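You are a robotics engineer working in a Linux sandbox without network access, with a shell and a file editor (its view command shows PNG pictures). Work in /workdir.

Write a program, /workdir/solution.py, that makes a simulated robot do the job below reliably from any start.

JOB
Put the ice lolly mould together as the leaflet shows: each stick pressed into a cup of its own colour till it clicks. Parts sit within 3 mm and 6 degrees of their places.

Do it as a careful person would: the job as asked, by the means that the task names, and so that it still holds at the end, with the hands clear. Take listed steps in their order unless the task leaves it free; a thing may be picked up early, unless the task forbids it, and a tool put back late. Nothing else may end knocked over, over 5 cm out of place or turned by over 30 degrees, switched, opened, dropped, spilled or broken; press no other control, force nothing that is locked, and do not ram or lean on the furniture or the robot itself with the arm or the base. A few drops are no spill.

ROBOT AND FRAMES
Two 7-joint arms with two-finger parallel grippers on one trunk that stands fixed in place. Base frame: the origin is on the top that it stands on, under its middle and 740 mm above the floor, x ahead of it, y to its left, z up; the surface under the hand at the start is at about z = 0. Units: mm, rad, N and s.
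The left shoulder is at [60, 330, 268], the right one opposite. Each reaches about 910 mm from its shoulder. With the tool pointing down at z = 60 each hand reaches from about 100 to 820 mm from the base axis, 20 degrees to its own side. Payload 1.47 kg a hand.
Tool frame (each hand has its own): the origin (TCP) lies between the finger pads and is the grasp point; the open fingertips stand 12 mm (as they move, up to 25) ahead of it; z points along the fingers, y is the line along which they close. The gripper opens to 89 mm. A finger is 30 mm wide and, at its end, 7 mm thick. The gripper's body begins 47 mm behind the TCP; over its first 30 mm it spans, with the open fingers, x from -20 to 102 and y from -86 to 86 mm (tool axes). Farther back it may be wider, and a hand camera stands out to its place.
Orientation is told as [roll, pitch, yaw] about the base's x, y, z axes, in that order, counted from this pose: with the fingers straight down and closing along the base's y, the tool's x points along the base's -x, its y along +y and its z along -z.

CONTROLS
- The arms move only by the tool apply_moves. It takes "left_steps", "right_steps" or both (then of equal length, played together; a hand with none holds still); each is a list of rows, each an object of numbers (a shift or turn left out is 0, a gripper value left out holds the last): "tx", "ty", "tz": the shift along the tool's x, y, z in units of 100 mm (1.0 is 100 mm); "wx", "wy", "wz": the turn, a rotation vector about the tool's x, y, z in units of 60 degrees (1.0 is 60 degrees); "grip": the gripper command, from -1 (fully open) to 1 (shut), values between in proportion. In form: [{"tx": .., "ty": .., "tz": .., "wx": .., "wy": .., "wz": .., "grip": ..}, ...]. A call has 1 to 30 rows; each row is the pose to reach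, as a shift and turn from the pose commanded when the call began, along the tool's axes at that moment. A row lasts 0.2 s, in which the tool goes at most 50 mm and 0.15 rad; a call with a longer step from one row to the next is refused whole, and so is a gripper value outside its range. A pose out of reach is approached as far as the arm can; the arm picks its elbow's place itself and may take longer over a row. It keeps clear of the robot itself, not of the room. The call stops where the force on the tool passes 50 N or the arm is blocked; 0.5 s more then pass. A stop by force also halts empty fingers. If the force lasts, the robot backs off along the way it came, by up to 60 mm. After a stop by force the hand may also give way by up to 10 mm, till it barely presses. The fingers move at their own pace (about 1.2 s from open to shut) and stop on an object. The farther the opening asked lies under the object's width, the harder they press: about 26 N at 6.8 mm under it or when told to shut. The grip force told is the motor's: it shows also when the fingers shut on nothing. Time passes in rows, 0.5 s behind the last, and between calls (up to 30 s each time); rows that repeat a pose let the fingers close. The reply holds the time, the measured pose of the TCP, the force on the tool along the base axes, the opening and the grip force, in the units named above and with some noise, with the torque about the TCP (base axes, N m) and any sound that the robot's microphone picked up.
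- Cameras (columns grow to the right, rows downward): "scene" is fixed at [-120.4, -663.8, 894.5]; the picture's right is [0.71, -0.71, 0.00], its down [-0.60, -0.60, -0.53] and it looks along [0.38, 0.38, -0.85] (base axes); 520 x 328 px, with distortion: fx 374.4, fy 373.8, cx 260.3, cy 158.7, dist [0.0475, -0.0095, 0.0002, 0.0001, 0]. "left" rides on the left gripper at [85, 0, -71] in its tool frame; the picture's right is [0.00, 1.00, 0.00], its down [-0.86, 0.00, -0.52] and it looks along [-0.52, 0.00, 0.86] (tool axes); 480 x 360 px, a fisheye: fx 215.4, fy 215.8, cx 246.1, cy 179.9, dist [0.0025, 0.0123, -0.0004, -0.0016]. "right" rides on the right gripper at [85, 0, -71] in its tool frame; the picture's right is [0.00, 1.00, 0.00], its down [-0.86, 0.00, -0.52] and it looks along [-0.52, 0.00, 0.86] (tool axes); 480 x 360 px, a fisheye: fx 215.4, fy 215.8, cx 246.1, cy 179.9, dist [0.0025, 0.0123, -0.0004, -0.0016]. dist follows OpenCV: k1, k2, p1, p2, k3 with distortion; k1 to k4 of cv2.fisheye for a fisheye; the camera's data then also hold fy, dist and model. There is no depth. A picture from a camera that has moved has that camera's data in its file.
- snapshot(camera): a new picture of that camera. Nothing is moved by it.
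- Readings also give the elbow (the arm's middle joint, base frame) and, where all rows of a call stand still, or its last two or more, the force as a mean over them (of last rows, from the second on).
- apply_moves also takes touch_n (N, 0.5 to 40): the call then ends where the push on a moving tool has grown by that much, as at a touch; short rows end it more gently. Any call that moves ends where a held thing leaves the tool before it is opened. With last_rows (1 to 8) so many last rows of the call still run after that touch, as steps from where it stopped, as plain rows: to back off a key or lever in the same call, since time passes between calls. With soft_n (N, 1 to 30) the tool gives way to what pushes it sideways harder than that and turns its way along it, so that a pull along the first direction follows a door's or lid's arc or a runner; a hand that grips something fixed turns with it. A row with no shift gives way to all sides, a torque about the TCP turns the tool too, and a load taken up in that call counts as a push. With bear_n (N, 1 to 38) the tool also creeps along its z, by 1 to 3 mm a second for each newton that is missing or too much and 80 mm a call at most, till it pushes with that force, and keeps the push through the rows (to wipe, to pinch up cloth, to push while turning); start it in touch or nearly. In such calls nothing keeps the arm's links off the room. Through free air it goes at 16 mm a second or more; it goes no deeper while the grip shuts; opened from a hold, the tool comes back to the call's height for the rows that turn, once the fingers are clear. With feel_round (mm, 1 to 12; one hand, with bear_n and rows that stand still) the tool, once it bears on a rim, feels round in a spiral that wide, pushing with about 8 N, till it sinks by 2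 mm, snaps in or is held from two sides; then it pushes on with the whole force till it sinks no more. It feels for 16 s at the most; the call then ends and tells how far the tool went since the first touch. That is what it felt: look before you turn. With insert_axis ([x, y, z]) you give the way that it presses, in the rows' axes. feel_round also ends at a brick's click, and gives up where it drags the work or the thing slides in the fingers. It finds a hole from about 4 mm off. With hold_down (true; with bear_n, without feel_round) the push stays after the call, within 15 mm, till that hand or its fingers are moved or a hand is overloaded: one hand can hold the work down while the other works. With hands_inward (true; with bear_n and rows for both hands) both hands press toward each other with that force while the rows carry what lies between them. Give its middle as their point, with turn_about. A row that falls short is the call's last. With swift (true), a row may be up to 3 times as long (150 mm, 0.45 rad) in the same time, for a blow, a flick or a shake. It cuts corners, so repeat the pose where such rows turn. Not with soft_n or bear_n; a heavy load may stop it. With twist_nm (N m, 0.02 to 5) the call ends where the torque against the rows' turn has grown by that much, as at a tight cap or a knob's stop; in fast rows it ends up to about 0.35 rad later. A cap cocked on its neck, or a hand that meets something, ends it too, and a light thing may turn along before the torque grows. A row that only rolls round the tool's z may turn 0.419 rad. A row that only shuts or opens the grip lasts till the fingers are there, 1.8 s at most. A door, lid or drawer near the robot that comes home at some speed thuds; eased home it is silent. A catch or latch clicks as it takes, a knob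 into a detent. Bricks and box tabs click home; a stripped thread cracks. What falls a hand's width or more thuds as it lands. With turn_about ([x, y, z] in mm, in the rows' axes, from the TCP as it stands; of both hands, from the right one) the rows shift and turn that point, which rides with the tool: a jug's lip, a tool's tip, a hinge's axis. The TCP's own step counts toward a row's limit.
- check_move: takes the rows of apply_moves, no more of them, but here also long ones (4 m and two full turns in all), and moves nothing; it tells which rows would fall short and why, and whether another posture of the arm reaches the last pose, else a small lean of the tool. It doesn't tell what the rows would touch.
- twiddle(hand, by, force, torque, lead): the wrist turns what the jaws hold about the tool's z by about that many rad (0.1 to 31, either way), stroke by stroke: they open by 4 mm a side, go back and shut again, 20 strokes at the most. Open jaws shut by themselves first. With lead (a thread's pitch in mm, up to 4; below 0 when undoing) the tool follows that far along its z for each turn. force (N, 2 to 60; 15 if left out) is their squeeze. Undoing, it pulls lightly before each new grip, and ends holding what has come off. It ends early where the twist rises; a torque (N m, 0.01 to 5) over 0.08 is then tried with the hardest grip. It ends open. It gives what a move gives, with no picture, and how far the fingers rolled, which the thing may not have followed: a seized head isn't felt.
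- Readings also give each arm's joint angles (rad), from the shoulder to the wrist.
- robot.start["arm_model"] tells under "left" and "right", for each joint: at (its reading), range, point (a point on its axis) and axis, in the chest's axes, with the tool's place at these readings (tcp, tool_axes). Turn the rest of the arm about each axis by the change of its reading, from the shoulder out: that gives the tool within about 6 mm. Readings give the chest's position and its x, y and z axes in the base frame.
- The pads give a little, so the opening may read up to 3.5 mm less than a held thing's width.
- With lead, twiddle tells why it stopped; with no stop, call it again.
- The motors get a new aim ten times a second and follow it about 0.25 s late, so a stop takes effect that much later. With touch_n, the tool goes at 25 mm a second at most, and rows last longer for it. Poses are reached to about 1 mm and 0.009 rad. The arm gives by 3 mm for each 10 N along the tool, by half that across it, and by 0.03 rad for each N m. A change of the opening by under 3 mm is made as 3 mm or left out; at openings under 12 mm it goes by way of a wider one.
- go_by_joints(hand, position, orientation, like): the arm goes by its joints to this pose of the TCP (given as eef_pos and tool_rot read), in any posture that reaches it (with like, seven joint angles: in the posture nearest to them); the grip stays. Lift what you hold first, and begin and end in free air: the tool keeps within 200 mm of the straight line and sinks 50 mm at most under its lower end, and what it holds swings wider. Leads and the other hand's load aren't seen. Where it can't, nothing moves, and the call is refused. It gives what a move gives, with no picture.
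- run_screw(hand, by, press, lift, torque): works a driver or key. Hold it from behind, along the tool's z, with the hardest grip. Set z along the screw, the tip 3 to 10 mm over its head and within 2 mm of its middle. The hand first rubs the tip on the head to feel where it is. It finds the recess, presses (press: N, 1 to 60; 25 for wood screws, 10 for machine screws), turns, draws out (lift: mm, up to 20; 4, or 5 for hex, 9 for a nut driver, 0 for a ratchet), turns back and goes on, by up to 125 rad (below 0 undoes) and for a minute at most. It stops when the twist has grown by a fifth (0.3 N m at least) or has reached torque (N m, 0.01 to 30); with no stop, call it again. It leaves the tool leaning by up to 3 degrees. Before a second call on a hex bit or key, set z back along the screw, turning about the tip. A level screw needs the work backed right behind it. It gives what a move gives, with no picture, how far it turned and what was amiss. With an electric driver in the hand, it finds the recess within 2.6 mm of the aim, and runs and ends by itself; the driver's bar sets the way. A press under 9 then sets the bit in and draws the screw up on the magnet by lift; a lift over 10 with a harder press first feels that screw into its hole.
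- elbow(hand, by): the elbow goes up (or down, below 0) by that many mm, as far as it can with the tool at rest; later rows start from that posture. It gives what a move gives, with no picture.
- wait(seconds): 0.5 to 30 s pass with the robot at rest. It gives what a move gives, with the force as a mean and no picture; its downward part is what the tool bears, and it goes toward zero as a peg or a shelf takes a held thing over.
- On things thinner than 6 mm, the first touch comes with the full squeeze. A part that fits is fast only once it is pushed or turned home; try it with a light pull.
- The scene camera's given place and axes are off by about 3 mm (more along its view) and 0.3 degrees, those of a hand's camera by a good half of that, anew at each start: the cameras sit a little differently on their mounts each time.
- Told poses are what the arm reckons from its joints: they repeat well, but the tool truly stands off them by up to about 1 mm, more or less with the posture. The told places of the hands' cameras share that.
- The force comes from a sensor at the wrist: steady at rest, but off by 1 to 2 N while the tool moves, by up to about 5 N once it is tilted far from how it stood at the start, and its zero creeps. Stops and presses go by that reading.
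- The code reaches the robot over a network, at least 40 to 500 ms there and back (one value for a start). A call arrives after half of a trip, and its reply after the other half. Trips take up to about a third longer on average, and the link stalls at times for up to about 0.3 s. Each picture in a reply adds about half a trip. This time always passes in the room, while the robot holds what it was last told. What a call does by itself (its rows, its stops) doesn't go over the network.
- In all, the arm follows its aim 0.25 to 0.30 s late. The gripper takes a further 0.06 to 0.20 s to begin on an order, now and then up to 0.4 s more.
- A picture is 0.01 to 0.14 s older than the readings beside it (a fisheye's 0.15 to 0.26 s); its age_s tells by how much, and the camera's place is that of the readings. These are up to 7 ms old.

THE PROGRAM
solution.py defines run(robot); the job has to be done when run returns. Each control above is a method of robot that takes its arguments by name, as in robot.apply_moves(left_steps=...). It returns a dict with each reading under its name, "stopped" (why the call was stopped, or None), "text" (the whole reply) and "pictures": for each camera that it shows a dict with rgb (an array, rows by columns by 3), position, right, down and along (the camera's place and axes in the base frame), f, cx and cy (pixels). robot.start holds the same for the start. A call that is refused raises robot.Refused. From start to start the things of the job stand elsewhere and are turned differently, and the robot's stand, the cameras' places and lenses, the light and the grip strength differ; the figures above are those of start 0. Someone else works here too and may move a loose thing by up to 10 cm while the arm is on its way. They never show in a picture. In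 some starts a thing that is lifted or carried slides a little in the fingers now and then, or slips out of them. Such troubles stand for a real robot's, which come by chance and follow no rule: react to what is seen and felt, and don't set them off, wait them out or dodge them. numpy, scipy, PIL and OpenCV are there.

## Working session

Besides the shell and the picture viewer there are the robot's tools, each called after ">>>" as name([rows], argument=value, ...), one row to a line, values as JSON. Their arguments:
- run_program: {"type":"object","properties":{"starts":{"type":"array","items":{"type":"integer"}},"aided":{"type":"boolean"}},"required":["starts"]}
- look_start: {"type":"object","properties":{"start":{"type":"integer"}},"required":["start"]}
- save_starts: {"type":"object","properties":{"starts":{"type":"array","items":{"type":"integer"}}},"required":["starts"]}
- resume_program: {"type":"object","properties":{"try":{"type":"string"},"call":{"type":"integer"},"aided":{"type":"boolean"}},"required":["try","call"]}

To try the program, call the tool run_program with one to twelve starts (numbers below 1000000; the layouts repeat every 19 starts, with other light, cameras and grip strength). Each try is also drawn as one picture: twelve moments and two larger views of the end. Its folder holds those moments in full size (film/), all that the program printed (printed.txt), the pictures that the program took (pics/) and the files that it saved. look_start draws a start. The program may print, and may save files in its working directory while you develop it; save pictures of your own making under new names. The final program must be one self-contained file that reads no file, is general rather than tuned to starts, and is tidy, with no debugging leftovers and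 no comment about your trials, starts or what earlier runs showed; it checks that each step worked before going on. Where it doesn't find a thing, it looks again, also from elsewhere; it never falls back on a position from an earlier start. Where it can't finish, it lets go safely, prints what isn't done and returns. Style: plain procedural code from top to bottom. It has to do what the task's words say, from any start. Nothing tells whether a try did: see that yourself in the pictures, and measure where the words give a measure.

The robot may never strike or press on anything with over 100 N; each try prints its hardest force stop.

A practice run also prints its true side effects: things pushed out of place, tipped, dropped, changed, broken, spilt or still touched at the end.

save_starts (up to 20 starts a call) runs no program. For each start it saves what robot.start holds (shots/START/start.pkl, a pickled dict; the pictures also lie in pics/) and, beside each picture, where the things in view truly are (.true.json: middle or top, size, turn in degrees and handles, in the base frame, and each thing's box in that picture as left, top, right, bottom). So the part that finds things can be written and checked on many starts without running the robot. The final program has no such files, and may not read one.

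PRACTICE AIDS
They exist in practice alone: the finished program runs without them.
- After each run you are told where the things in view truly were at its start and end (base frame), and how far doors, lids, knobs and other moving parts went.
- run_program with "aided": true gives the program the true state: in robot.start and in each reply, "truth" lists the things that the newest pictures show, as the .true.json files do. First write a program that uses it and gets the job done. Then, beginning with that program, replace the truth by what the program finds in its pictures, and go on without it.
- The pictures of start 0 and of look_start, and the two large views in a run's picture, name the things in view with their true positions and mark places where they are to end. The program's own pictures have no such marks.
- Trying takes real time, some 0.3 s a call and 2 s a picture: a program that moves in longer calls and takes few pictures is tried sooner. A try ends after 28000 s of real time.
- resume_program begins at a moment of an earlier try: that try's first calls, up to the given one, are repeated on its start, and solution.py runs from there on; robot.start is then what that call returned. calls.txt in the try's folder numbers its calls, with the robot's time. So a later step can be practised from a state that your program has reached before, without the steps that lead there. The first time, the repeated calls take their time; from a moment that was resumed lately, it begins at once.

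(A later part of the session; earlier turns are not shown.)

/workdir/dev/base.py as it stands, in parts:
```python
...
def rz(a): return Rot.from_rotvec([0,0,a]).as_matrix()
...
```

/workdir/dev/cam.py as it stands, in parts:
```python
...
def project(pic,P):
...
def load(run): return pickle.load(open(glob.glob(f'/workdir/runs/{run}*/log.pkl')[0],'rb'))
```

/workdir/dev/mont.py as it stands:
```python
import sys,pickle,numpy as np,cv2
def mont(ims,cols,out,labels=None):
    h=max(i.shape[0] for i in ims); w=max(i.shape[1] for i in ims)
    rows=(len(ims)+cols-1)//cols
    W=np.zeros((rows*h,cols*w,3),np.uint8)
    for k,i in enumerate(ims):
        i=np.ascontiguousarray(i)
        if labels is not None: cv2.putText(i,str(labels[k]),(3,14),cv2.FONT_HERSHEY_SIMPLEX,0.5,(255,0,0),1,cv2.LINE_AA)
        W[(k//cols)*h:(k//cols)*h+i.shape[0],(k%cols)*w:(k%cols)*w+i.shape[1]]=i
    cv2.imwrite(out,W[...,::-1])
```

>>> run_program(starts=[2,4,5,8,9,12,13,16,17,18], aided=true)

```text
start 2: the program ran to its end; ended at 81 s after 73 calls; force stops 0; side effects: none; picture: runs/007_start2/film.png
truly, at the start (base frame, mm): lolly rack middle [292.0, -184.0, 30.0], turned 9.0 degrees; purple lolly cup middle [218.0, -24.0, 46.0], turned -10.0 degrees; orange lolly cup middle [401.0, 80.0, 14.0], turned 99.0 degrees; green lolly cup middle [256.0, 112.0, 46.0], turned 28.0 degrees; green lolly cup middle [337.0, -13.0, 46.0], turned 77.0 degrees; orange lolly cup middle [242.0, 45.0, 46.0], turned -90.0 degrees; purple lolly cup middle [351.0, 118.0, 46.0], turned 73.0 degrees; purple lolly stick middle [341.0, -442.0, 54.0], turned -179.0 degrees; orange lolly stick middle [185.0, -436.0, 18.0], turned -93.0 degrees; green lolly stick middle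 [177.0, -509.0, 18.0], turned 164.0 degrees; green lolly stick middle [374.0, -372.0, 22.0], turned 3.0 degrees; orange lolly stick middle [282.0, -542.0, 26.0], turned 153.0 degrees; purple lolly stick middle [242.0, -455.0, 55.0], turned -90.0 degrees; lolly cup board middle [282.0, 45.0, 4.0], turned -90.0 degrees; lolly mould leaflet middle [546.0, -163.0, 133.0], turned -88.0 degrees
truly, at the end (base frame, mm): lolly rack middle [292.0, -184.0, 30.0], turned 9.0 degrees; purple lolly cup middle [218.0, -24.0, 46.0], turned -10.0 degrees; orange lolly cup middle [401.0, 80.0, 14.0], turned 99.0 degrees; green lolly cup middle [256.0, 112.0, 46.0], turned 28.0 degrees; green lolly cup middle [337.0, -13.0, 46.0], turned 77.0 degrees; orange lolly cup middle [242.0, 45.0, 46.0], turned -90.0 degrees; purple lolly cup middle [351.0, 118.0, 46.0], turned 73.0 degrees; purple lolly stick middle [341.0, -442.0, 54.0], turned -179.0 degrees; orange lolly stick middle [185.0, -436.0, 18.0], turned -93.0 degrees; green lolly stick middle [177.0, -509.0, 18.0], turned 164.0 degrees; green lolly stick middle [374.0, -372.0, 22.0], turned 3.0 degrees; orange lolly stick middle [282.0, -542.0, 26.0], turned 153.0 degrees; purple lolly stick middle [242.0, -455.0, 55.0], turned -90.0 degrees; lolly stick board middle [282.0, -455.0, 28.0], turned -90.0 degrees; lolly mould leaflet middle [546.0, -163.0, 133.0], turned -88.0 degrees; blue school t-shirt middle [500.0, 224.0, 32.0], its own corners (two of the hem, then the upper outer ends) [[421.0, 219.0, 1.0], [493.0, 228.0, 1.0], [549.0, 126.0, 1.0], [445.0, 301.0, 1.0]], the middle of its top edge [584.0, 202.0, 5.0], 20% lying open
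truly, parts that move: dial turns from 0 (shut) to 355 (open) degrees: 0 at the start, 0 to 0 on the way, 0 at the end

start 4: the program ran to its end; ended at 54 s after 55 calls; force stops 0; side effects: none; picture: runs/007_start4/film.png
truly, at the start (base frame, mm): lolly rack middle [295.0, -194.0, 30.0], turned -138.0 degrees; purple lolly cup middle [242.0, -27.0, 46.0], turned -90.0 degrees; orange lolly cup middle [380.0, -3.0, 38.0], turned -108.0 degrees; green lolly cup middle [209.0, 114.0, 46.0], turned -2.0 degrees; green lolly cup middle [306.0, -3.0, 46.0], turned -72.0 degrees; orange lolly cup middle [242.0, 45.0, 46.0], turned -90.0 degrees; purple lolly cup middle [322.0, 117.0, 46.0], turned -90.0 degrees; purple lolly stick middle [313.0, -462.0, 55.0], turned -87.0 degrees; orange lolly stick middle [267.0, -420.0, 26.0], turned 20.0 degrees; green lolly stick middle [183.0, -548.0, 22.0], turned -5.0 degrees; green lolly stick middle [359.0, -369.0, 22.0], turned 157.0 degrees; orange lolly stick middle [317.0, -534.0, 55.0], turned -87.0 degrees; purple lolly stick middle [233.0, -466.0, 55.0], turned -87.0 degrees; lolly mould leaflet middle [560.0, -263.0, 133.0], turned -88.0 degrees; lolly cup board middle [282.0, 45.0, 4.0], turned -90.0 degrees; lolly stick board middle [273.0, -464.0, 28.0], turned -87.0 degrees
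truly, at the end (base frame, mm): lolly rack middle [295.0, -194.0, 30.0], turned -138.0 degrees; purple lolly cup middle [242.0, -27.0, 46.0], turned -90.0 degrees; orange lolly cup middle [380.0, -3.0, 38.0], turned -108.0 degrees; green lolly cup middle [209.0, 114.0, 46.0], turned -2.0 degrees; green lolly cup middle [306.0, -3.0, 46.0], turned -72.0 degrees; orange lolly cup middle [242.0, 45.0, 46.0], turned -90.0 degrees; purple lolly cup middle [322.0, 117.0, 46.0], turned -90.0 degrees; purple lolly stick middle [313.0, -462.0, 55.0], turned -87.0 degrees; orange lolly stick middle [267.0, -420.0, 26.0], turned 20.0 degrees; green lolly stick middle [183.0, -548.0, 22.0], turned -5.0 degrees; green lolly stick middle [359.0, -369.0, 22.0], turned 157.0 degrees; orange lolly stick middle [317.0, -534.0, 55.0], turned -87.0 degrees; purple lolly stick middle [233.0, -466.0, 55.0], turned -87.0 degrees; lolly mould leaflet middle [560.0, -263.0, 133.0], turned -88.0 degrees; lolly stick board middle [273.0, -464.0, 28.0], turned -87.0 degrees; kitchen timer middle [800.0, -240.0, 177.0], turned 0.0 degrees

start 5: the program ran to its end; ended at 81 s after 67 calls; force stops 0; side effects: none; picture: runs/007_start5/film.png
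truly, at the start (base frame, mm): lolly rack middle [317.0, -186.0, 30.0], turned -11.0 degrees; purple lolly cup middle [221.0, -25.0, 46.0], turned -93.0 degrees; orange lolly cup middle [305.0, 8.0, 46.0], turned 11.0 degrees; green lolly cup middle [227.0, 116.0, 46.0], turned 105.0 degrees; green lolly cup middle [327.0, -59.0, 46.0], turned 72.0 degrees; orange lolly cup middle [387.0, -60.0, 38.0], turned -86.0 degrees; purple lolly cup middle [322.0, 117.0, 46.0], turned -90.0 degrees; purple lolly stick middle [283.0, -444.0, 26.0], turned 161.0 degrees; orange lolly stick middle [220.0, -398.0, 53.0], turned 0.0 degrees; green lolly stick middle [210.0, -588.0, 18.0], turned -130.0 degrees; green lolly stick middle [374.0, -402.0, 22.0], turned -166.0 degrees; orange lolly stick middle [342.0, -518.0, 54.0], turned -145.0 degrees; purple lolly stick middle [242.0, -455.0, 55.0], turned -90.0 degrees; lolly mould leaflet middle [555.0, -153.0, 133.0], turned -90.0 degrees; lolly cup board middle [282.0, 45.0, 4.0], turned -90.0 degrees; dial middle [800.0, -240.0, 208.0], turned to 0.0 degrees (shut 0.0, open 355.0)
truly, at the end (base frame, mm): lolly rack middle [317.0, -186.0, 30.0], turned -11.0 degrees; purple lolly cup middle [221.0, -25.0, 46.0], turned -93.0 degrees; orange lolly cup middle [305.0, 8.0, 46.0], turned 11.0 degrees; green lolly cup middle [227.0, 116.0, 46.0], turned 105.0 degrees; green lolly cup middle [327.0, -59.0, 46.0], turned 72.0 degrees; orange lolly cup middle [387.0, -60.0, 38.0], turned -86.0 degrees; purple lolly cup middle [322.0, 117.0, 46.0], turned -90.0 degrees; purple lolly stick middle [283.0, -444.0, 26.0], turned 161.0 degrees; orange lolly stick middle [220.0, -398.0, 53.0], turned 0.0 degrees; green lolly stick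 middle [210.0, -588.0, 18.0], turned -130.0 degrees; green lolly stick middle [374.0, -402.0, 22.0], turned -166.0 degrees; orange lolly stick middle [342.0, -518.0, 54.0], turned -145.0 degrees; purple lolly stick middle [242.0, -455.0, 55.0], turned -90.0 degrees; lolly stick board middle [282.0, -455.0, 28.0], turned -90.0 degrees; lolly mould leaflet middle [555.0, -153.0, 133.0], turned -90.0 degrees; kitchen scale middle [830.0, -500.0, 169.0], turned 0.0 degrees
truly, parts that move: dial turns from 0 (shut) to 355 (open) degrees: 0 at the start, 0 to 0 on the way, 0 at the end

start 8: the program ran to its end; ended at 91 s after 67 calls; force stops 0; side effects: none; picture: runs/007_start8/film.png
truly, at the start (base frame, mm): lolly rack middle [264.0, -177.0, 30.0], turned 1.0 degrees; purple lolly cup middle [253.0, 16.0, 46.0], turned 164.0 degrees; orange lolly cup middle [322.0, 45.0, 46.0], turned -90.0 degrees; green lolly cup middle [386.0, 74.0, 38.0], turned 68.0 degrees; green lolly cup middle [281.0, -50.0, 46.0], turned -1.0 degrees; orange lolly cup middle [375.0, -67.0, 38.0], turned 93.0 degrees; purple lolly cup middle [280.0, 115.0, 46.0], turned 79.0 degrees; purple lolly stick middle [350.0, -458.0, 51.0], turned 152.0 degrees; orange lolly stick middle [281.0, -354.0, 26.0], turned -143.0 degrees; green lolly stick middle [248.0, -529.0, 55.0], turned -88.0 degrees; green lolly stick middle [383.0, -377.0, 18.0], turned 160.0 degrees; orange lolly stick middle [372.0, -575.0, 22.0], turned -48.0 degrees; purple lolly stick middle [264.0, -442.0, 54.0], turned 5.0 degrees; lolly mould leaflet middle [541.0, -136.0, 133.0], turned -93.0 degrees; lolly cup board middle [282.0, 45.0, 4.0], turned -90.0 degrees; lolly stick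 board middle [285.0, -456.0, 28.0], turned -88.0 degrees
truly, at the end (base frame, mm): lolly rack middle [264.0, -177.0, 30.0], turned 1.0 degrees; purple lolly cup middle [253.0, 16.0, 46.0], turned 164.0 degrees; orange lolly cup middle [322.0, 45.0, 46.0], turned -90.0 degrees; green lolly cup middle [386.0, 74.0, 38.0], turned 68.0 degrees; green lolly cup middle [281.0, -50.0, 46.0], turned -1.0 degrees; orange lolly cup middle [375.0, -67.0, 38.0], turned 93.0 degrees; purple lolly cup middle [280.0, 115.0, 46.0], turned 79.0 degrees; purple lolly stick middle [350.0, -458.0, 51.0], turned 152.0 degrees; orange lolly stick middle [281.0, -354.0, 26.0], turned -143.0 degrees; green lolly stick middle [248.0, -529.0, 55.0], turned -88.0 degrees; green lolly stick middle [383.0, -377.0, 18.0], turned 160.0 degrees; orange lolly stick middle [372.0, -575.0, 22.0], turned -48.0 degrees; purple lolly stick middle [264.0, -442.0, 54.0], turned 5.0 degrees; lolly stick board middle [285.0, -456.0, 28.0], turned -88.0 degrees; lolly mould leaflet middle [541.0, -136.0, 133.0], turned -93.0 degrees; blue school t-shirt middle [500.0, 224.0, 32.0], its own corners (two of the hem, then the upper outer ends) [[421.0, 220.0, 1.0], [493.0, 228.0, 1.0], [549.0, 126.0, 1.0], [445.0, 301.0, 1.0]], the middle of its top edge [584.0, 202.0, 5.0], 20% lying open

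start 9: the program ran to its end; ended at 62 s after 61 calls; force stops 0; side effects: none; picture: runs/007_start9/film.png
truly, at the start (base frame, mm): lolly rack middle [292.0, -140.0, 30.0], turned 170.0 degrees; purple lolly cup middle [314.0, 7.0, 46.0], turned -42.0 degrees; orange lolly cup middle [241.0, 6.0, 46.0], turned -177.0 degrees; green lolly cup middle [231.0, 141.0, 46.0], turned -14.0 degrees; green lolly cup middle [384.0, 154.0, 38.0], turned 91.0 degrees; orange lolly cup middle [270.0, 86.0, 46.0], turned -5.0 degrees; purple lolly cup middle [335.0, 165.0, 46.0], turned -94.0 degrees; purple lolly stick middle [378.0, -409.0, 21.0], turned -27.0 degrees; orange lolly stick middle [242.0, -333.0, 55.0], turned -90.0 degrees; green lolly stick middle [188.0, -397.0, 22.0], turned -165.0 degrees; green lolly stick middle [322.0, -333.0, 55.0], turned -90.0 degrees; orange lolly stick middle [336.0, -473.0, 54.0], turned -103.0 degrees; purple lolly stick middle [281.0, -408.0, 26.0], turned -23.0 degrees; lolly mould leaflet middle [552.0, -115.0, 133.0], turned -84.0 degrees; lolly cup board middle [290.0, 95.0, 4.0], turned -94.0 degrees; lolly stick board middle [282.0, -405.0, 28.0], turned -90.0 degrees
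truly, at the end (base frame, mm): lolly rack middle [292.0, -140.0, 30.0], turned 170.0 degrees; purple lolly cup middle [314.0, 7.0, 46.0], turned -42.0 degrees; orange lolly cup middle [241.0, 6.0, 46.0], turned -177.0 degrees; green lolly cup middle [231.0, 141.0, 46.0], turned -14.0 degrees; green lolly cup middle [384.0, 154.0, 38.0], turned 91.0 degrees; orange lolly cup middle [270.0, 86.0, 46.0], turned -5.0 degrees; purple lolly cup middle [335.0, 165.0, 46.0], turned -94.0 degrees; purple lolly stick middle [378.0, -409.0, 21.0], turned -27.0 degrees; orange lolly stick middle [242.0, -333.0, 55.0], turned -90.0 degrees; green lolly stick middle [188.0, -397.0, 22.0], turned -165.0 degrees; green lolly stick middle [322.0, -333.0, 55.0], turned -90.0 degrees; orange lolly stick middle [336.0, -473.0, 54.0], turned -103.0 degrees; purple lolly stick middle [281.0, -408.0, 26.0], turned -23.0 degrees; lolly stick board middle [282.0, -405.0, 28.0], turned -90.0 degrees; lolly mould leaflet middle [552.0, -115.0, 133.0], turned -84.0 degrees; blue school t-shirt middle [500.0, 274.0, 32.0], its own corners (two of the hem, then the upper outer ends) [[421.0, 269.0, 1.0], [493.0, 278.0, 1.0], [549.0, 176.0, 1.0], [445.0, 351.0, 1.0]], the middle of its top edge [584.0, 252.0, 5.0], 20% lying open

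start 12: the program ran to its end; ended at 58 s after 63 calls; force stops 0; side effects: none; picture: runs/007_start12/film.png
truly, at the start (base frame, mm): lolly rack middle [268.0, -258.0, 30.0], turned 173.0 degrees; purple lolly cup middle [147.0, -19.0, 14.0], turned -108.0 degrees; orange lolly cup middle [312.0, 31.0, 46.0], turned -85.0 degrees; green lolly cup middle [227.0, 96.0, 46.0], turned -85.0 degrees; green lolly cup middle [376.0, -33.0, 38.0], turned 142.0 degrees; orange lolly cup middle [232.0, 25.0, 46.0], turned -85.0 degrees; purple lolly cup middle [279.0, -55.0, 46.0], turned 144.0 degrees; purple lolly stick middle [340.0, -455.0, 54.0], turned 77.0 degrees; orange lolly stick middle [242.0, -383.0, 55.0], turned -90.0 degrees; green lolly stick middle [192.0, -534.0, 22.0], turned -31.0 degrees; green lolly stick middle [322.0, -383.0, 55.0], turned -90.0 degrees; orange lolly stick middle [362.0, -560.0, 18.0], turned 108.0 degrees; purple lolly stick middle [242.0, -455.0, 55.0], turned -90.0 degrees; lolly mould leaflet middle [542.0, -217.0, 133.0], turned -85.0 degrees; lolly cup board middle [272.0, 28.0, 4.0], turned -85.0 degrees; lolly stick board middle [282.0, -455.0, 28.0], turned -90.0 degrees
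truly, at the end (base frame, mm): lolly rack middle [268.0, -258.0, 30.0], turned 173.0 degrees; purple lolly cup middle [147.0, -19.0, 14.0], turned -108.0 degrees; orange lolly cup middle [312.0, 31.0, 46.0], turned -85.0 degrees; green lolly cup middle [227.0, 96.0, 46.0], turned -85.0 degrees; green lolly cup middle [376.0, -33.0, 38.0], turned 142.0 degrees; orange lolly cup middle [232.0, 25.0, 46.0], turned -85.0 degrees; purple lolly cup middle [279.0, -55.0, 46.0], turned 144.0 degrees; purple lolly stick middle [340.0, -455.0, 54.0], turned 77.0 degrees; orange lolly stick middle [242.0, -383.0, 55.0], turned -90.0 degrees; green lolly stick middle [192.0, -534.0, 22.0], turned -31.0 degrees; green lolly stick middle [322.0, -383.0, 55.0], turned -90.0 degrees; orange lolly stick middle [362.0, -560.0, 18.0], turned 108.0 degrees; purple lolly stick middle [242.0, -455.0, 55.0], turned -90.0 degrees; lolly stick board middle [282.0, -455.0, 28.0], turned -90.0 degrees; lolly mould leaflet middle [542.0, -217.0, 133.0], turned -85.0 degrees; blue school t-shirt middle [500.0, 224.0, 32.0], its own corners (two of the hem, then the upper outer ends) [[421.0, 220.0, 1.0], [493.0, 228.0, 1.0], [549.0, 126.0, 1.0], [445.0, 301.0, 1.0]], the middle of its top edge [584.0, 202.0, 5.0], 20% lying open

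start 13: the program ran to its end; ended at 64 s after 61 calls; force stops 0; side effects: none; picture: runs/007_start13/film.png
truly, at the start (base frame, mm): lolly rack middle [282.0, -205.0, 30.0], turned -90.0 degrees; purple lolly cup middle [241.0, -57.0, 46.0], turned 51.0 degrees; orange lolly cup middle [408.0, 32.0, 14.0], turned 119.0 degrees; green lolly cup middle [274.0, 115.0, 46.0], turned -69.0 degrees; green lolly cup middle [336.0, -24.0, 46.0], turned -86.0 degrees; orange lolly cup middle [235.0, 38.0, 46.0], turned 44.0 degrees; purple lolly cup middle [326.0, 120.0, 46.0], turned -86.0 degrees; purple lolly stick middle [322.0, -455.0, 55.0], turned -90.0 degrees; orange lolly stick middle [242.0, -383.0, 55.0], turned -90.0 degrees; green lolly stick middle [202.0, -595.0, 18.0], turned -113.0 degrees; green lolly stick middle [299.0, -347.0, 17.0], turned 180.0 degrees; orange lolly stick middle [281.0, -528.0, 26.0], turned 3.0 degrees; purple lolly stick middle [242.0, -455.0, 55.0], turned -90.0 degrees; lolly mould leaflet middle [555.0, -188.0, 133.0], turned -88.0 degrees; lolly cup board middle [292.0, 45.0, 4.0], turned -86.0 degrees; blue school t-shirt middle [500.0, 224.0, 32.0], its own corners (two of the hem, then the upper outer ends) [[421.0, 219.0, 1.0], [493.0, 228.0, 1.0], [549.0, 126.0, 1.0], [445.0, 301.0, 1.0]], the middle of its top edge [584.0, 202.0, 5.0], 20% lying open
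truly, at the end (base frame, mm): lolly rack middle [282.0, -205.0, 30.0], turned -90.0 degrees; purple lolly cup middle [241.0, -57.0, 46.0], turned 51.0 degrees; orange lolly cup middle [408.0, 32.0, 14.0], turned 119.0 degrees; green lolly cup middle [274.0, 115.0, 46.0], turned -69.0 degrees; green lolly cup middle [336.0, -24.0, 46.0], turned -86.0 degrees; orange lolly cup middle [235.0, 38.0, 46.0], turned 44.0 degrees; purple lolly cup middle [326.0, 120.0, 46.0], turned -86.0 degrees; purple lolly stick middle [322.0, -455.0, 55.0], turned -90.0 degrees; orange lolly stick middle [242.0, -383.0, 55.0], turned -90.0 degrees; green lolly stick middle [202.0, -595.0, 18.0], turned -113.0 degrees; green lolly stick middle [299.0, -347.0, 17.0], turned 180.0 degrees; orange lolly stick middle [281.0, -528.0, 26.0], turned 3.0 degrees; purple lolly stick middle [242.0, -455.0, 55.0], turned -90.0 degrees; lolly stick board middle [282.0, -455.0, 28.0], turned -90.0 degrees; lolly mould leaflet middle [555.0, -188.0, 133.0], turned -88.0 degrees; blue school t-shirt middle [500.0, 224.0, 32.0], its own corners (two of the hem, then the upper outer ends) [[421.0, 219.0, 1.0], [493.0, 228.0, 1.0], [549.0, 126.0, 1.0], [445.0, 301.0, 1.0]], the middle of its top edge [584.0, 202.0, 5.0], 20% lying open

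start 16: the program ran to its end; ended at 59 s after 61 calls; force stops 0; side effects: none; picture: runs/007_start16/film.png
truly, at the start (base frame, mm): lolly rack middle [269.0, -226.0, 30.0], turned 167.0 degrees; purple lolly cup middle [185.0, -17.0, 46.0], turned -96.0 degrees; orange lolly cup middle [366.0, 49.0, 14.0], turned 109.0 degrees; green lolly cup middle [321.0, -54.0, 38.0], turned -112.0 degrees; green lolly cup middle [249.0, 1.0, 46.0], turned -63.0 degrees; orange lolly cup middle [166.0, 55.0, 46.0], turned 89.0 degrees; purple lolly cup middle [313.0, 107.0, 46.0], turned -104.0 degrees; purple lolly stick middle [230.0, -448.0, 27.0], turned -94.0 degrees; orange lolly stick middle [189.0, -386.0, 55.0], turned -91.0 degrees; green lolly stick middle [121.0, -518.0, 18.0], turned 159.0 degrees; green lolly stick middle [269.0, -388.0, 55.0], turned -91.0 degrees; orange lolly stick middle [297.0, -547.0, 26.0], turned 137.0 degrees; purple lolly stick middle [187.0, -458.0, 55.0], turned -87.0 degrees; lolly mould leaflet middle [499.0, -245.0, 133.0], turned -90.0 degrees; lolly cup board middle [233.0, 51.0, 4.0], turned -96.0 degrees; blue school t-shirt middle [450.0, 224.0, 32.0], its own corners (two of the hem, then the upper outer ends) [[371.0, 220.0, 1.0], [443.0, 228.0, 1.0], [499.0, 126.0, 1.0], [395.0, 301.0, 1.0]], the middle of its top edge [534.0, 202.0, 5.0], 20% lying open
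truly, at the end (base frame, mm): lolly rack middle [269.0, -226.0, 30.0], turned 167.0 degrees; purple lolly cup middle [185.0, -17.0, 46.0], turned -96.0 degrees; orange lolly cup middle [366.0, 49.0, 14.0], turned 109.0 degrees; green lolly cup middle [321.0, -54.0, 38.0], turned -112.0 degrees; green lolly cup middle [249.0, 1.0, 46.0], turned -63.0 degrees; orange lolly cup middle [166.0, 55.0, 46.0], turned 89.0 degrees; purple lolly cup middle [313.0, 107.0, 46.0], turned -104.0 degrees; purple lolly stick middle [230.0, -448.0, 27.0], turned -94.0 degrees; orange lolly stick middle [189.0, -386.0, 55.0], turned -91.0 degrees; green lolly stick middle [121.0, -518.0, 18.0], turned 159.0 degrees; green lolly stick middle [269.0, -388.0, 55.0], turned -91.0 degrees; orange lolly stick middle [297.0, -547.0, 26.0], turned 137.0 degrees; purple lolly stick middle [187.0, -458.0, 55.0], turned -87.0 degrees; lolly stick board middle [227.0, -459.0, 28.0], turned -91.0 degrees; pan support board middle [212.0, -635.0, -132.0], turned -90.0 degrees; lolly mould leaflet middle [499.0, -245.0, 133.0], turned -90.0 degrees

start 17: the program ran to its end; ended at 64 s after 67 calls; force stops 0; side effects: none; picture: runs/007_start17/film.png
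truly, at the start (base frame, mm): lolly rack middle [298.0, -196.0, 30.0], turned 102.0 degrees; purple lolly cup middle [209.0, -27.0, 46.0], turned 47.0 degrees; orange lolly cup middle [384.0, 35.0, 38.0], turned -143.0 degrees; green lolly cup middle [242.0, 117.0, 46.0], turned -90.0 degrees; green lolly cup middle [407.0, -44.0, 23.0], turned -2.0 degrees; orange lolly cup middle [242.0, 45.0, 46.0], turned -90.0 degrees; purple lolly cup middle [322.0, 117.0, 46.0], turned -90.0 degrees; purple lolly stick middle [295.0, -486.0, 26.0], turned 150.0 degrees; orange lolly stick middle [261.0, -376.0, 55.0], turned -95.0 degrees; green lolly stick middle [202.0, -577.0, 18.0], turned -165.0 degrees; green lolly stick middle [340.0, -383.0, 55.0], turned -95.0 degrees; orange lolly stick middle [310.0, -577.0, 23.0], turned -78.0 degrees; purple lolly stick middle [119.0, -497.0, 26.0], turned -133.0 degrees; lolly mould leaflet middle [555.0, -265.0, 133.0], turned -90.0 degrees; blue school t-shirt middle [500.0, 224.0, 32.0], its own corners (two of the hem, then the upper outer ends) [[421.0, 220.0, 1.0], [493.0, 228.0, 1.0], [549.0, 126.0, 1.0], [445.0, 301.0, 1.0]], the middle of its top edge [584.0, 202.0, 5.0], 20% lying open; lolly cup board middle [282.0, 45.0, 4.0], turned -90.0 degrees
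truly, at the end (base frame, mm): lolly rack middle [298.0, -196.0, 30.0], turned 102.0 degrees; purple lolly cup middle [209.0, -27.0, 46.0], turned 47.0 degrees; orange lolly cup middle [384.0, 35.0, 38.0], turned -143.0 degrees; green lolly cup middle [242.0, 117.0, 46.0], turned -90.0 degrees; green lolly cup middle [407.0, -44.0, 23.0], turned -2.0 degrees; orange lolly cup middle [242.0, 45.0, 46.0], turned -90.0 degrees; purple lolly cup middle [322.0, 117.0, 46.0], turned -90.0 degrees; purple lolly stick middle [295.0, -486.0, 26.0], turned 150.0 degrees; orange lolly stick middle [261.0, -376.0, 55.0], turned -95.0 degrees; green lolly stick middle [202.0, -577.0, 18.0], turned -165.0 degrees; green lolly stick middle [340.0, -383.0, 55.0], turned -95.0 degrees; orange lolly stick middle [310.0, -577.0, 23.0], turned -78.0 degrees; purple lolly stick middle [119.0, -497.0, 26.0], turned -133.0 degrees; lolly stick board middle [294.0, -451.0, 28.0], turned -95.0 degrees; lolly mould leaflet middle [555.0, -265.0, 133.0], turned -90.0 degrees; blue school t-shirt middle [500.0, 224.0, 32.0], its own corners (two of the hem, then the upper outer ends) [[421.0, 220.0, 1.0], [493.0, 228.0, 1.0], [549.0, 126.0, 1.0], [445.0, 301.0, 1.0]], the middle of its top edge [584.0, 202.0, 5.0], 20% lying open

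start 18: the program ran to its end; ended at 60 s after 61 calls; force stops 0; side effects: none; picture: runs/007_start18/film.png
truly, at the start (base frame, mm): lolly rack middle [329.0, -197.0, 30.0], turned -93.0 degrees; purple lolly cup middle [220.0, -60.0, 46.0], turned -75.0 degrees; orange lolly cup middle [377.0, -27.0, 38.0], turned -112.0 degrees; green lolly cup middle [242.0, 117.0, 46.0], turned -90.0 degrees; green lolly cup middle [306.0, 51.0, 46.0], turned -81.0 degrees; orange lolly cup middle [223.0, 37.0, 46.0], turned 147.0 degrees; purple lolly cup middle [322.0, 117.0, 46.0], turned -90.0 degrees; purple lolly stick middle [267.0, -491.0, 27.0], turned -81.0 degrees; orange lolly stick middle [282.0, -334.0, 23.0], turned -87.0 degrees; green lolly stick middle [195.0, -555.0, 26.0], turned -120.0 degrees; green lolly stick middle [314.0, -387.0, 55.0], turned -92.0 degrees; orange lolly stick middle [288.0, -564.0, 26.0], turned -93.0 degrees; purple lolly stick middle [231.0, -456.0, 55.0], turned -94.0 degrees; lolly mould leaflet middle [523.0, -207.0, 133.0], turned -90.0 degrees; lolly cup board middle [282.0, 45.0, 4.0], turned -90.0 degrees; blue school t-shirt middle [500.0, 224.0, 32.0], its own corners (two of the hem, then the upper outer ends) [[421.0, 220.0, 1.0], [493.0, 228.0, 1.0], [549.0, 126.0, 1.0], [445.0, 301.0, 1.0]], the middle of its top edge [584.0, 202.0, 5.0], 20% lying open
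truly, at the end (base frame, mm): lolly rack middle [329.0, -197.0, 30.0], turned -93.0 degrees; purple lolly cup middle [220.0, -60.0, 46.0], turned -75.0 degrees; orange lolly cup middle [377.0, -27.0, 38.0], turned -112.0 degrees; green lolly cup middle [242.0, 117.0, 46.0], turned -90.0 degrees; green lolly cup middle [306.0, 51.0, 46.0], turned -81.0 degrees; orange lolly cup middle [223.0, 37.0, 46.0], turned 147.0 degrees; purple lolly cup middle [322.0, 117.0, 46.0], turned -90.0 degrees; purple lolly stick middle [267.0, -491.0, 27.0], turned -81.0 degrees; orange lolly stick middle [282.0, -334.0, 23.0], turned -87.0 degrees; green lolly stick middle [195.0, -555.0, 26.0], turned -120.0 degrees; green lolly stick middle [314.0, -387.0, 55.0], turned -92.0 degrees; orange lolly stick middle [288.0, -564.0, 26.0], turned -93.0 degrees; purple lolly stick middle [231.0, -456.0, 55.0], turned -94.0 degrees; lolly stick board middle [272.0, -458.0, 28.0], turned -92.0 degrees; lolly mould leaflet middle [523.0, -207.0, 133.0], turned -90.0 degrees; blue school t-shirt middle [500.0, 224.0, 32.0], its own corners (two of the hem, then the upper outer ends) [[421.0, 220.0, 1.0], [493.0, 228.0, 1.0], [549.0, 126.0, 1.0], [445.0, 301.0, 1.0]], the middle of its top edge [584.0, 202.0, 5.0], 20% lying open
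```

```bash
cd /workdir; python3 - <<'E'
import sys; sys.path.insert(0,'dev')
from mont import *; from cam import *
ims=[];lab=[]
for s in [2,4,5,8,9,12,13,16,17,18]:
    L=load(f'007_start{s}/')
    a=[l for l in L if l['tag']=='survey']
    for l in (a[1],a[4]):
        ims.append(l['pic']['rgb'][::-1,::-1][60:]); lab.append(s)
mont(ims,4,'v/m.png',lab)
E
```

```text
Traceback (most recent call last):
  File "<stdin>", line 5, in <module>
  File "/workdir/dev/cam.py", line 34, in load
    def load(run): return pickle.load(open(glob.glob(f'/workdir/runs/{run}*/log.pkl')[0],'rb'))
                                           ~~~~~~~~~~~~~~~~~~~~~~~~~~~~~~~~~~~~~~~~~~^^^
IndexError: list index out of range
```

View /workdir/v/m.png

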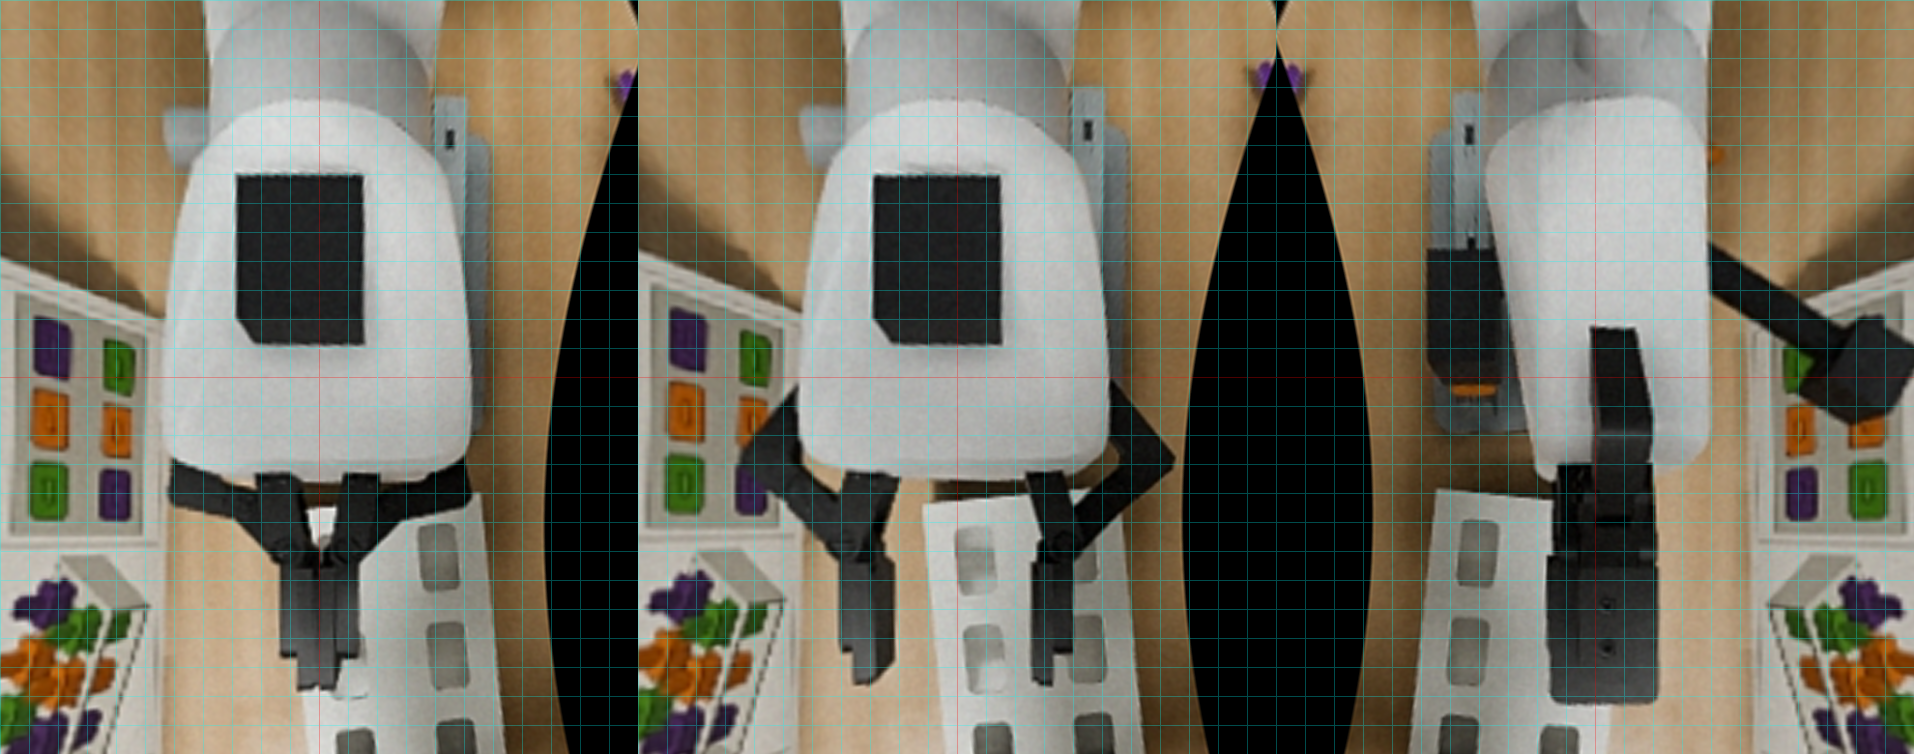

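```bash
cd /workdir; sed -i "s#^def load(run).*#def load(run): return pickle.load(open((glob.glob(f'/workdir/runs/{run}/log.pkl')+glob.glob(f'/workdir/runs/{run}*/log.pkl'))[0],'rb'))#" dev/cam.py; python3 - <<'E'
import sys; sys.path.insert(0,'dev')
from mont import *; from cam import *
ims=[];lab=[]
for s in [2,4,5,8,9,12,13,16,17,18]:
    L=load(f'007_start{s}')
    a=[l for l in L if l['tag']=='survey']
    for l in (a[1],a[4]):
        ims.append(l['pic']['rgb'][::-1,::-1][60:]); lab.append(s)
mont(ims,4,'v/m.png',lab)
E
```

```text
(no output)
```

View /workdir/v/m.png

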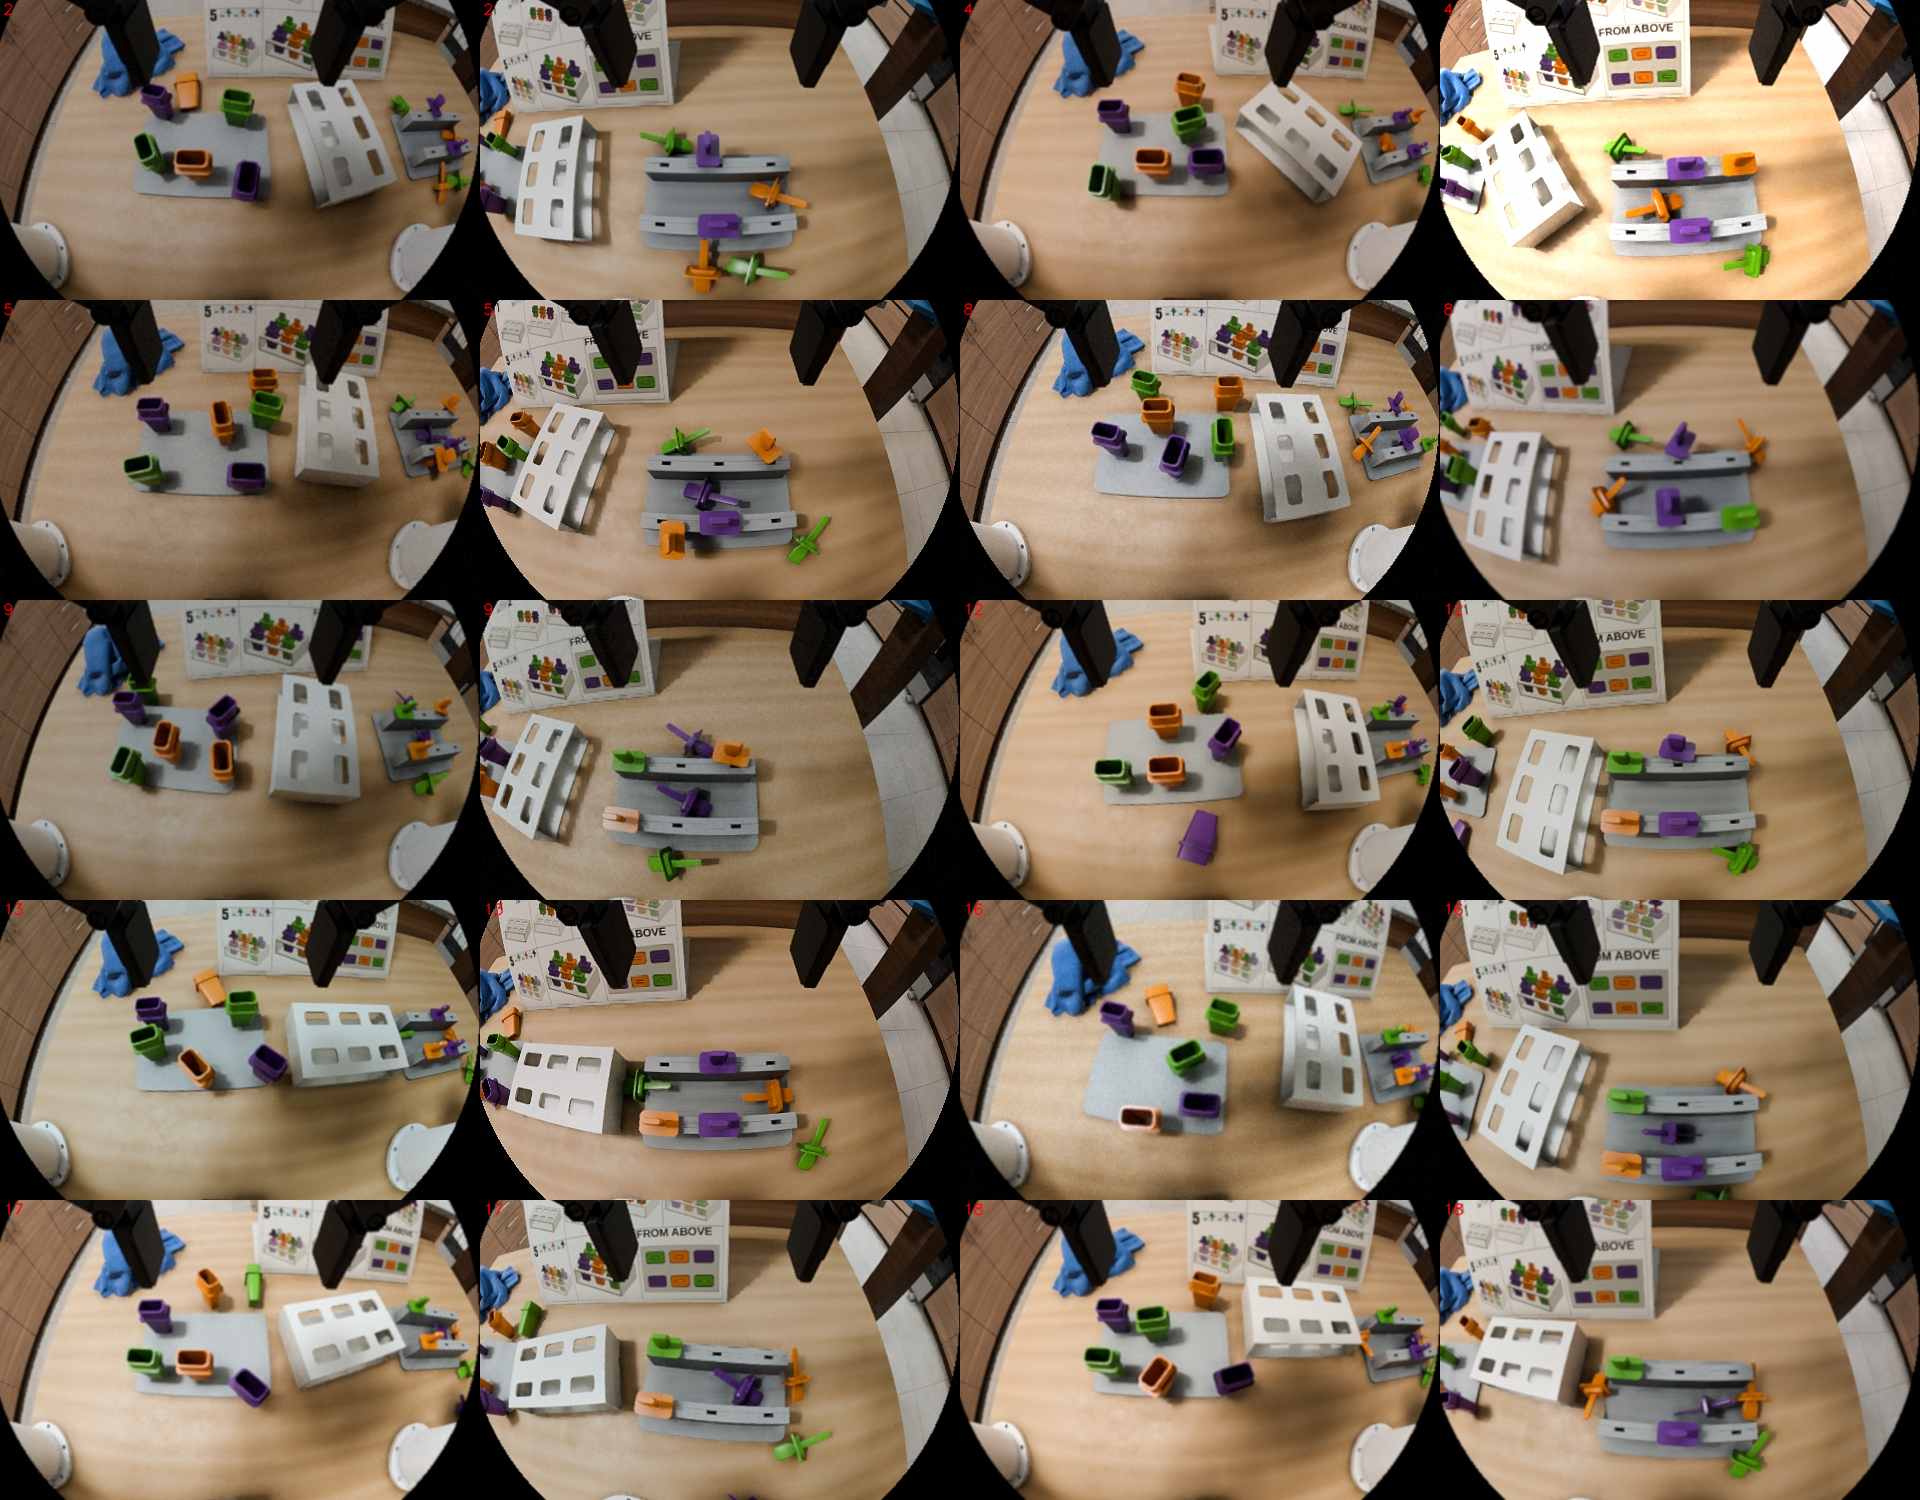

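```bash
cd /workdir; cat > dev/colstat.py <<'E'
import sys; sys.path.insert(0,'dev')
from mont import *; from cam import *
def ring(a,b,r,z):
    t=np.radians([0,45,90]); out=[]
    for sx,sy in [(1,1),(-1,1),(-1,-1),(1,-1)]:
        out+=[[sx*(a/2-r+r*np.cos(u)),sy*(b/2-r+r*np.sin(u)),z] for u in t]
    return np.array(out)
CUP=[np.r_[ring(32,16,4,0),ring(42,24,6,52),ring(42,24,6,75)],np.r_[ring(50,32,7,52),ring(50,32,7,55)]]
STK=[np.r_[ring(48,30,6,50),ring(48,30,6,53)],np.r_[ring(16,8,3,53),ring(22,8,3,65),ring(22,8,3,85)]]
plots=[]
for s in [2,4,5,8,9,12,13,16,17,18]:
  for cam in ('left','right'):
    if (s,cam) not in [(2,'left'),(4,'right'),(4,'left'),(9,'right'),(9,'left'),(13,'left'),(13,'right'),(16,'left'),(17,'left'),(17,'right'),(8,'left'),(12,'right')]: continue
    P=np.zeros((400,480,3),np.uint8)+255
    for l in load(f'007_start{s}'):
        if l['cam']!=cam: continue
        pic=l['pic']; im=cv2.GaussianBlur(pic['rgb'].astype(np.float32),(0,0),0.8)
        lg=np.log(im+10); u=lg[...,0]-lg[...,1]; v=lg[...,1]-lg[...,2]
        allm=np.zeros((360,480),np.uint8); ms=[]
        for t in l['truth']:
            n=t['name'].split()
            if n[-1] in('cup','stick'):
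                m=np.zeros((360,480),np.uint8)
                R=rz(np.radians(t['yaw']))
                if t['tilt']==0:
                  for pc in (CUP if n[-1]=='cup' else STK):
                    uv=project(pic,(pc-[0,0,37.5 if n[-1]=='cup' else 42.5])@R.T+t['centre'])
                    cv2.fillConvexPoly(m,cv2.convexHull(np.int32(uv)),1)
                  c=project(pic,t['centre'])
                  if c[1]<200 and abs(c[0]-240)<130: ms.append((n[0],cv2.erode(m,np.ones((5,5)))))
                cv2.circle(allm,tuple(np.int32(project(pic,t['centre']))),60,1,-1)
        X,Y=np.meshgrid(np.arange(100,420,6),np.arange(-650,200,6)); uv=np.int32(project(pic,np.c_[X.ravel(),Y.ravel(),0*X.ravel()]))
        uv=uv[(uv[:,0]>60)&(uv[:,0]<420)&(uv[:,1]>0)&(uv[:,1]<205)]; m=np.zeros((360,480),np.uint8); m[uv[:,1],uv[:,0]]=1
        for n,m in [('bg',m&(1-allm))]+ms:
            k=m>0
            x=np.int32(120+v[k]*130).clip(0,479); y=np.int32(250-u[k]*170).clip(0,399)
            P[y[::2],x[::2]]={'bg':(0,0,0),'orange':(255,128,0),'green':(0,170,0),'purple':(150,0,200)}[n]
    for g in np.arange(-1,3,.5):
        cv2.line(P,(int(120+g*130),0),(int(120+g*130),400),(0,0,255) if g==0 else (200,200,255)); cv2.line(P,(0,int(250-g*170)),(480,int(250-g*170)),(0,0,255) if g==0 else (200,200,255))
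    plots.append((P,f'{s} {cam}'))
mont([p[0] for p in plots],4,'v/m.png',[p[1] for p in plots])
E
python3 dev/colstat.py
```

```text
(no output)
```

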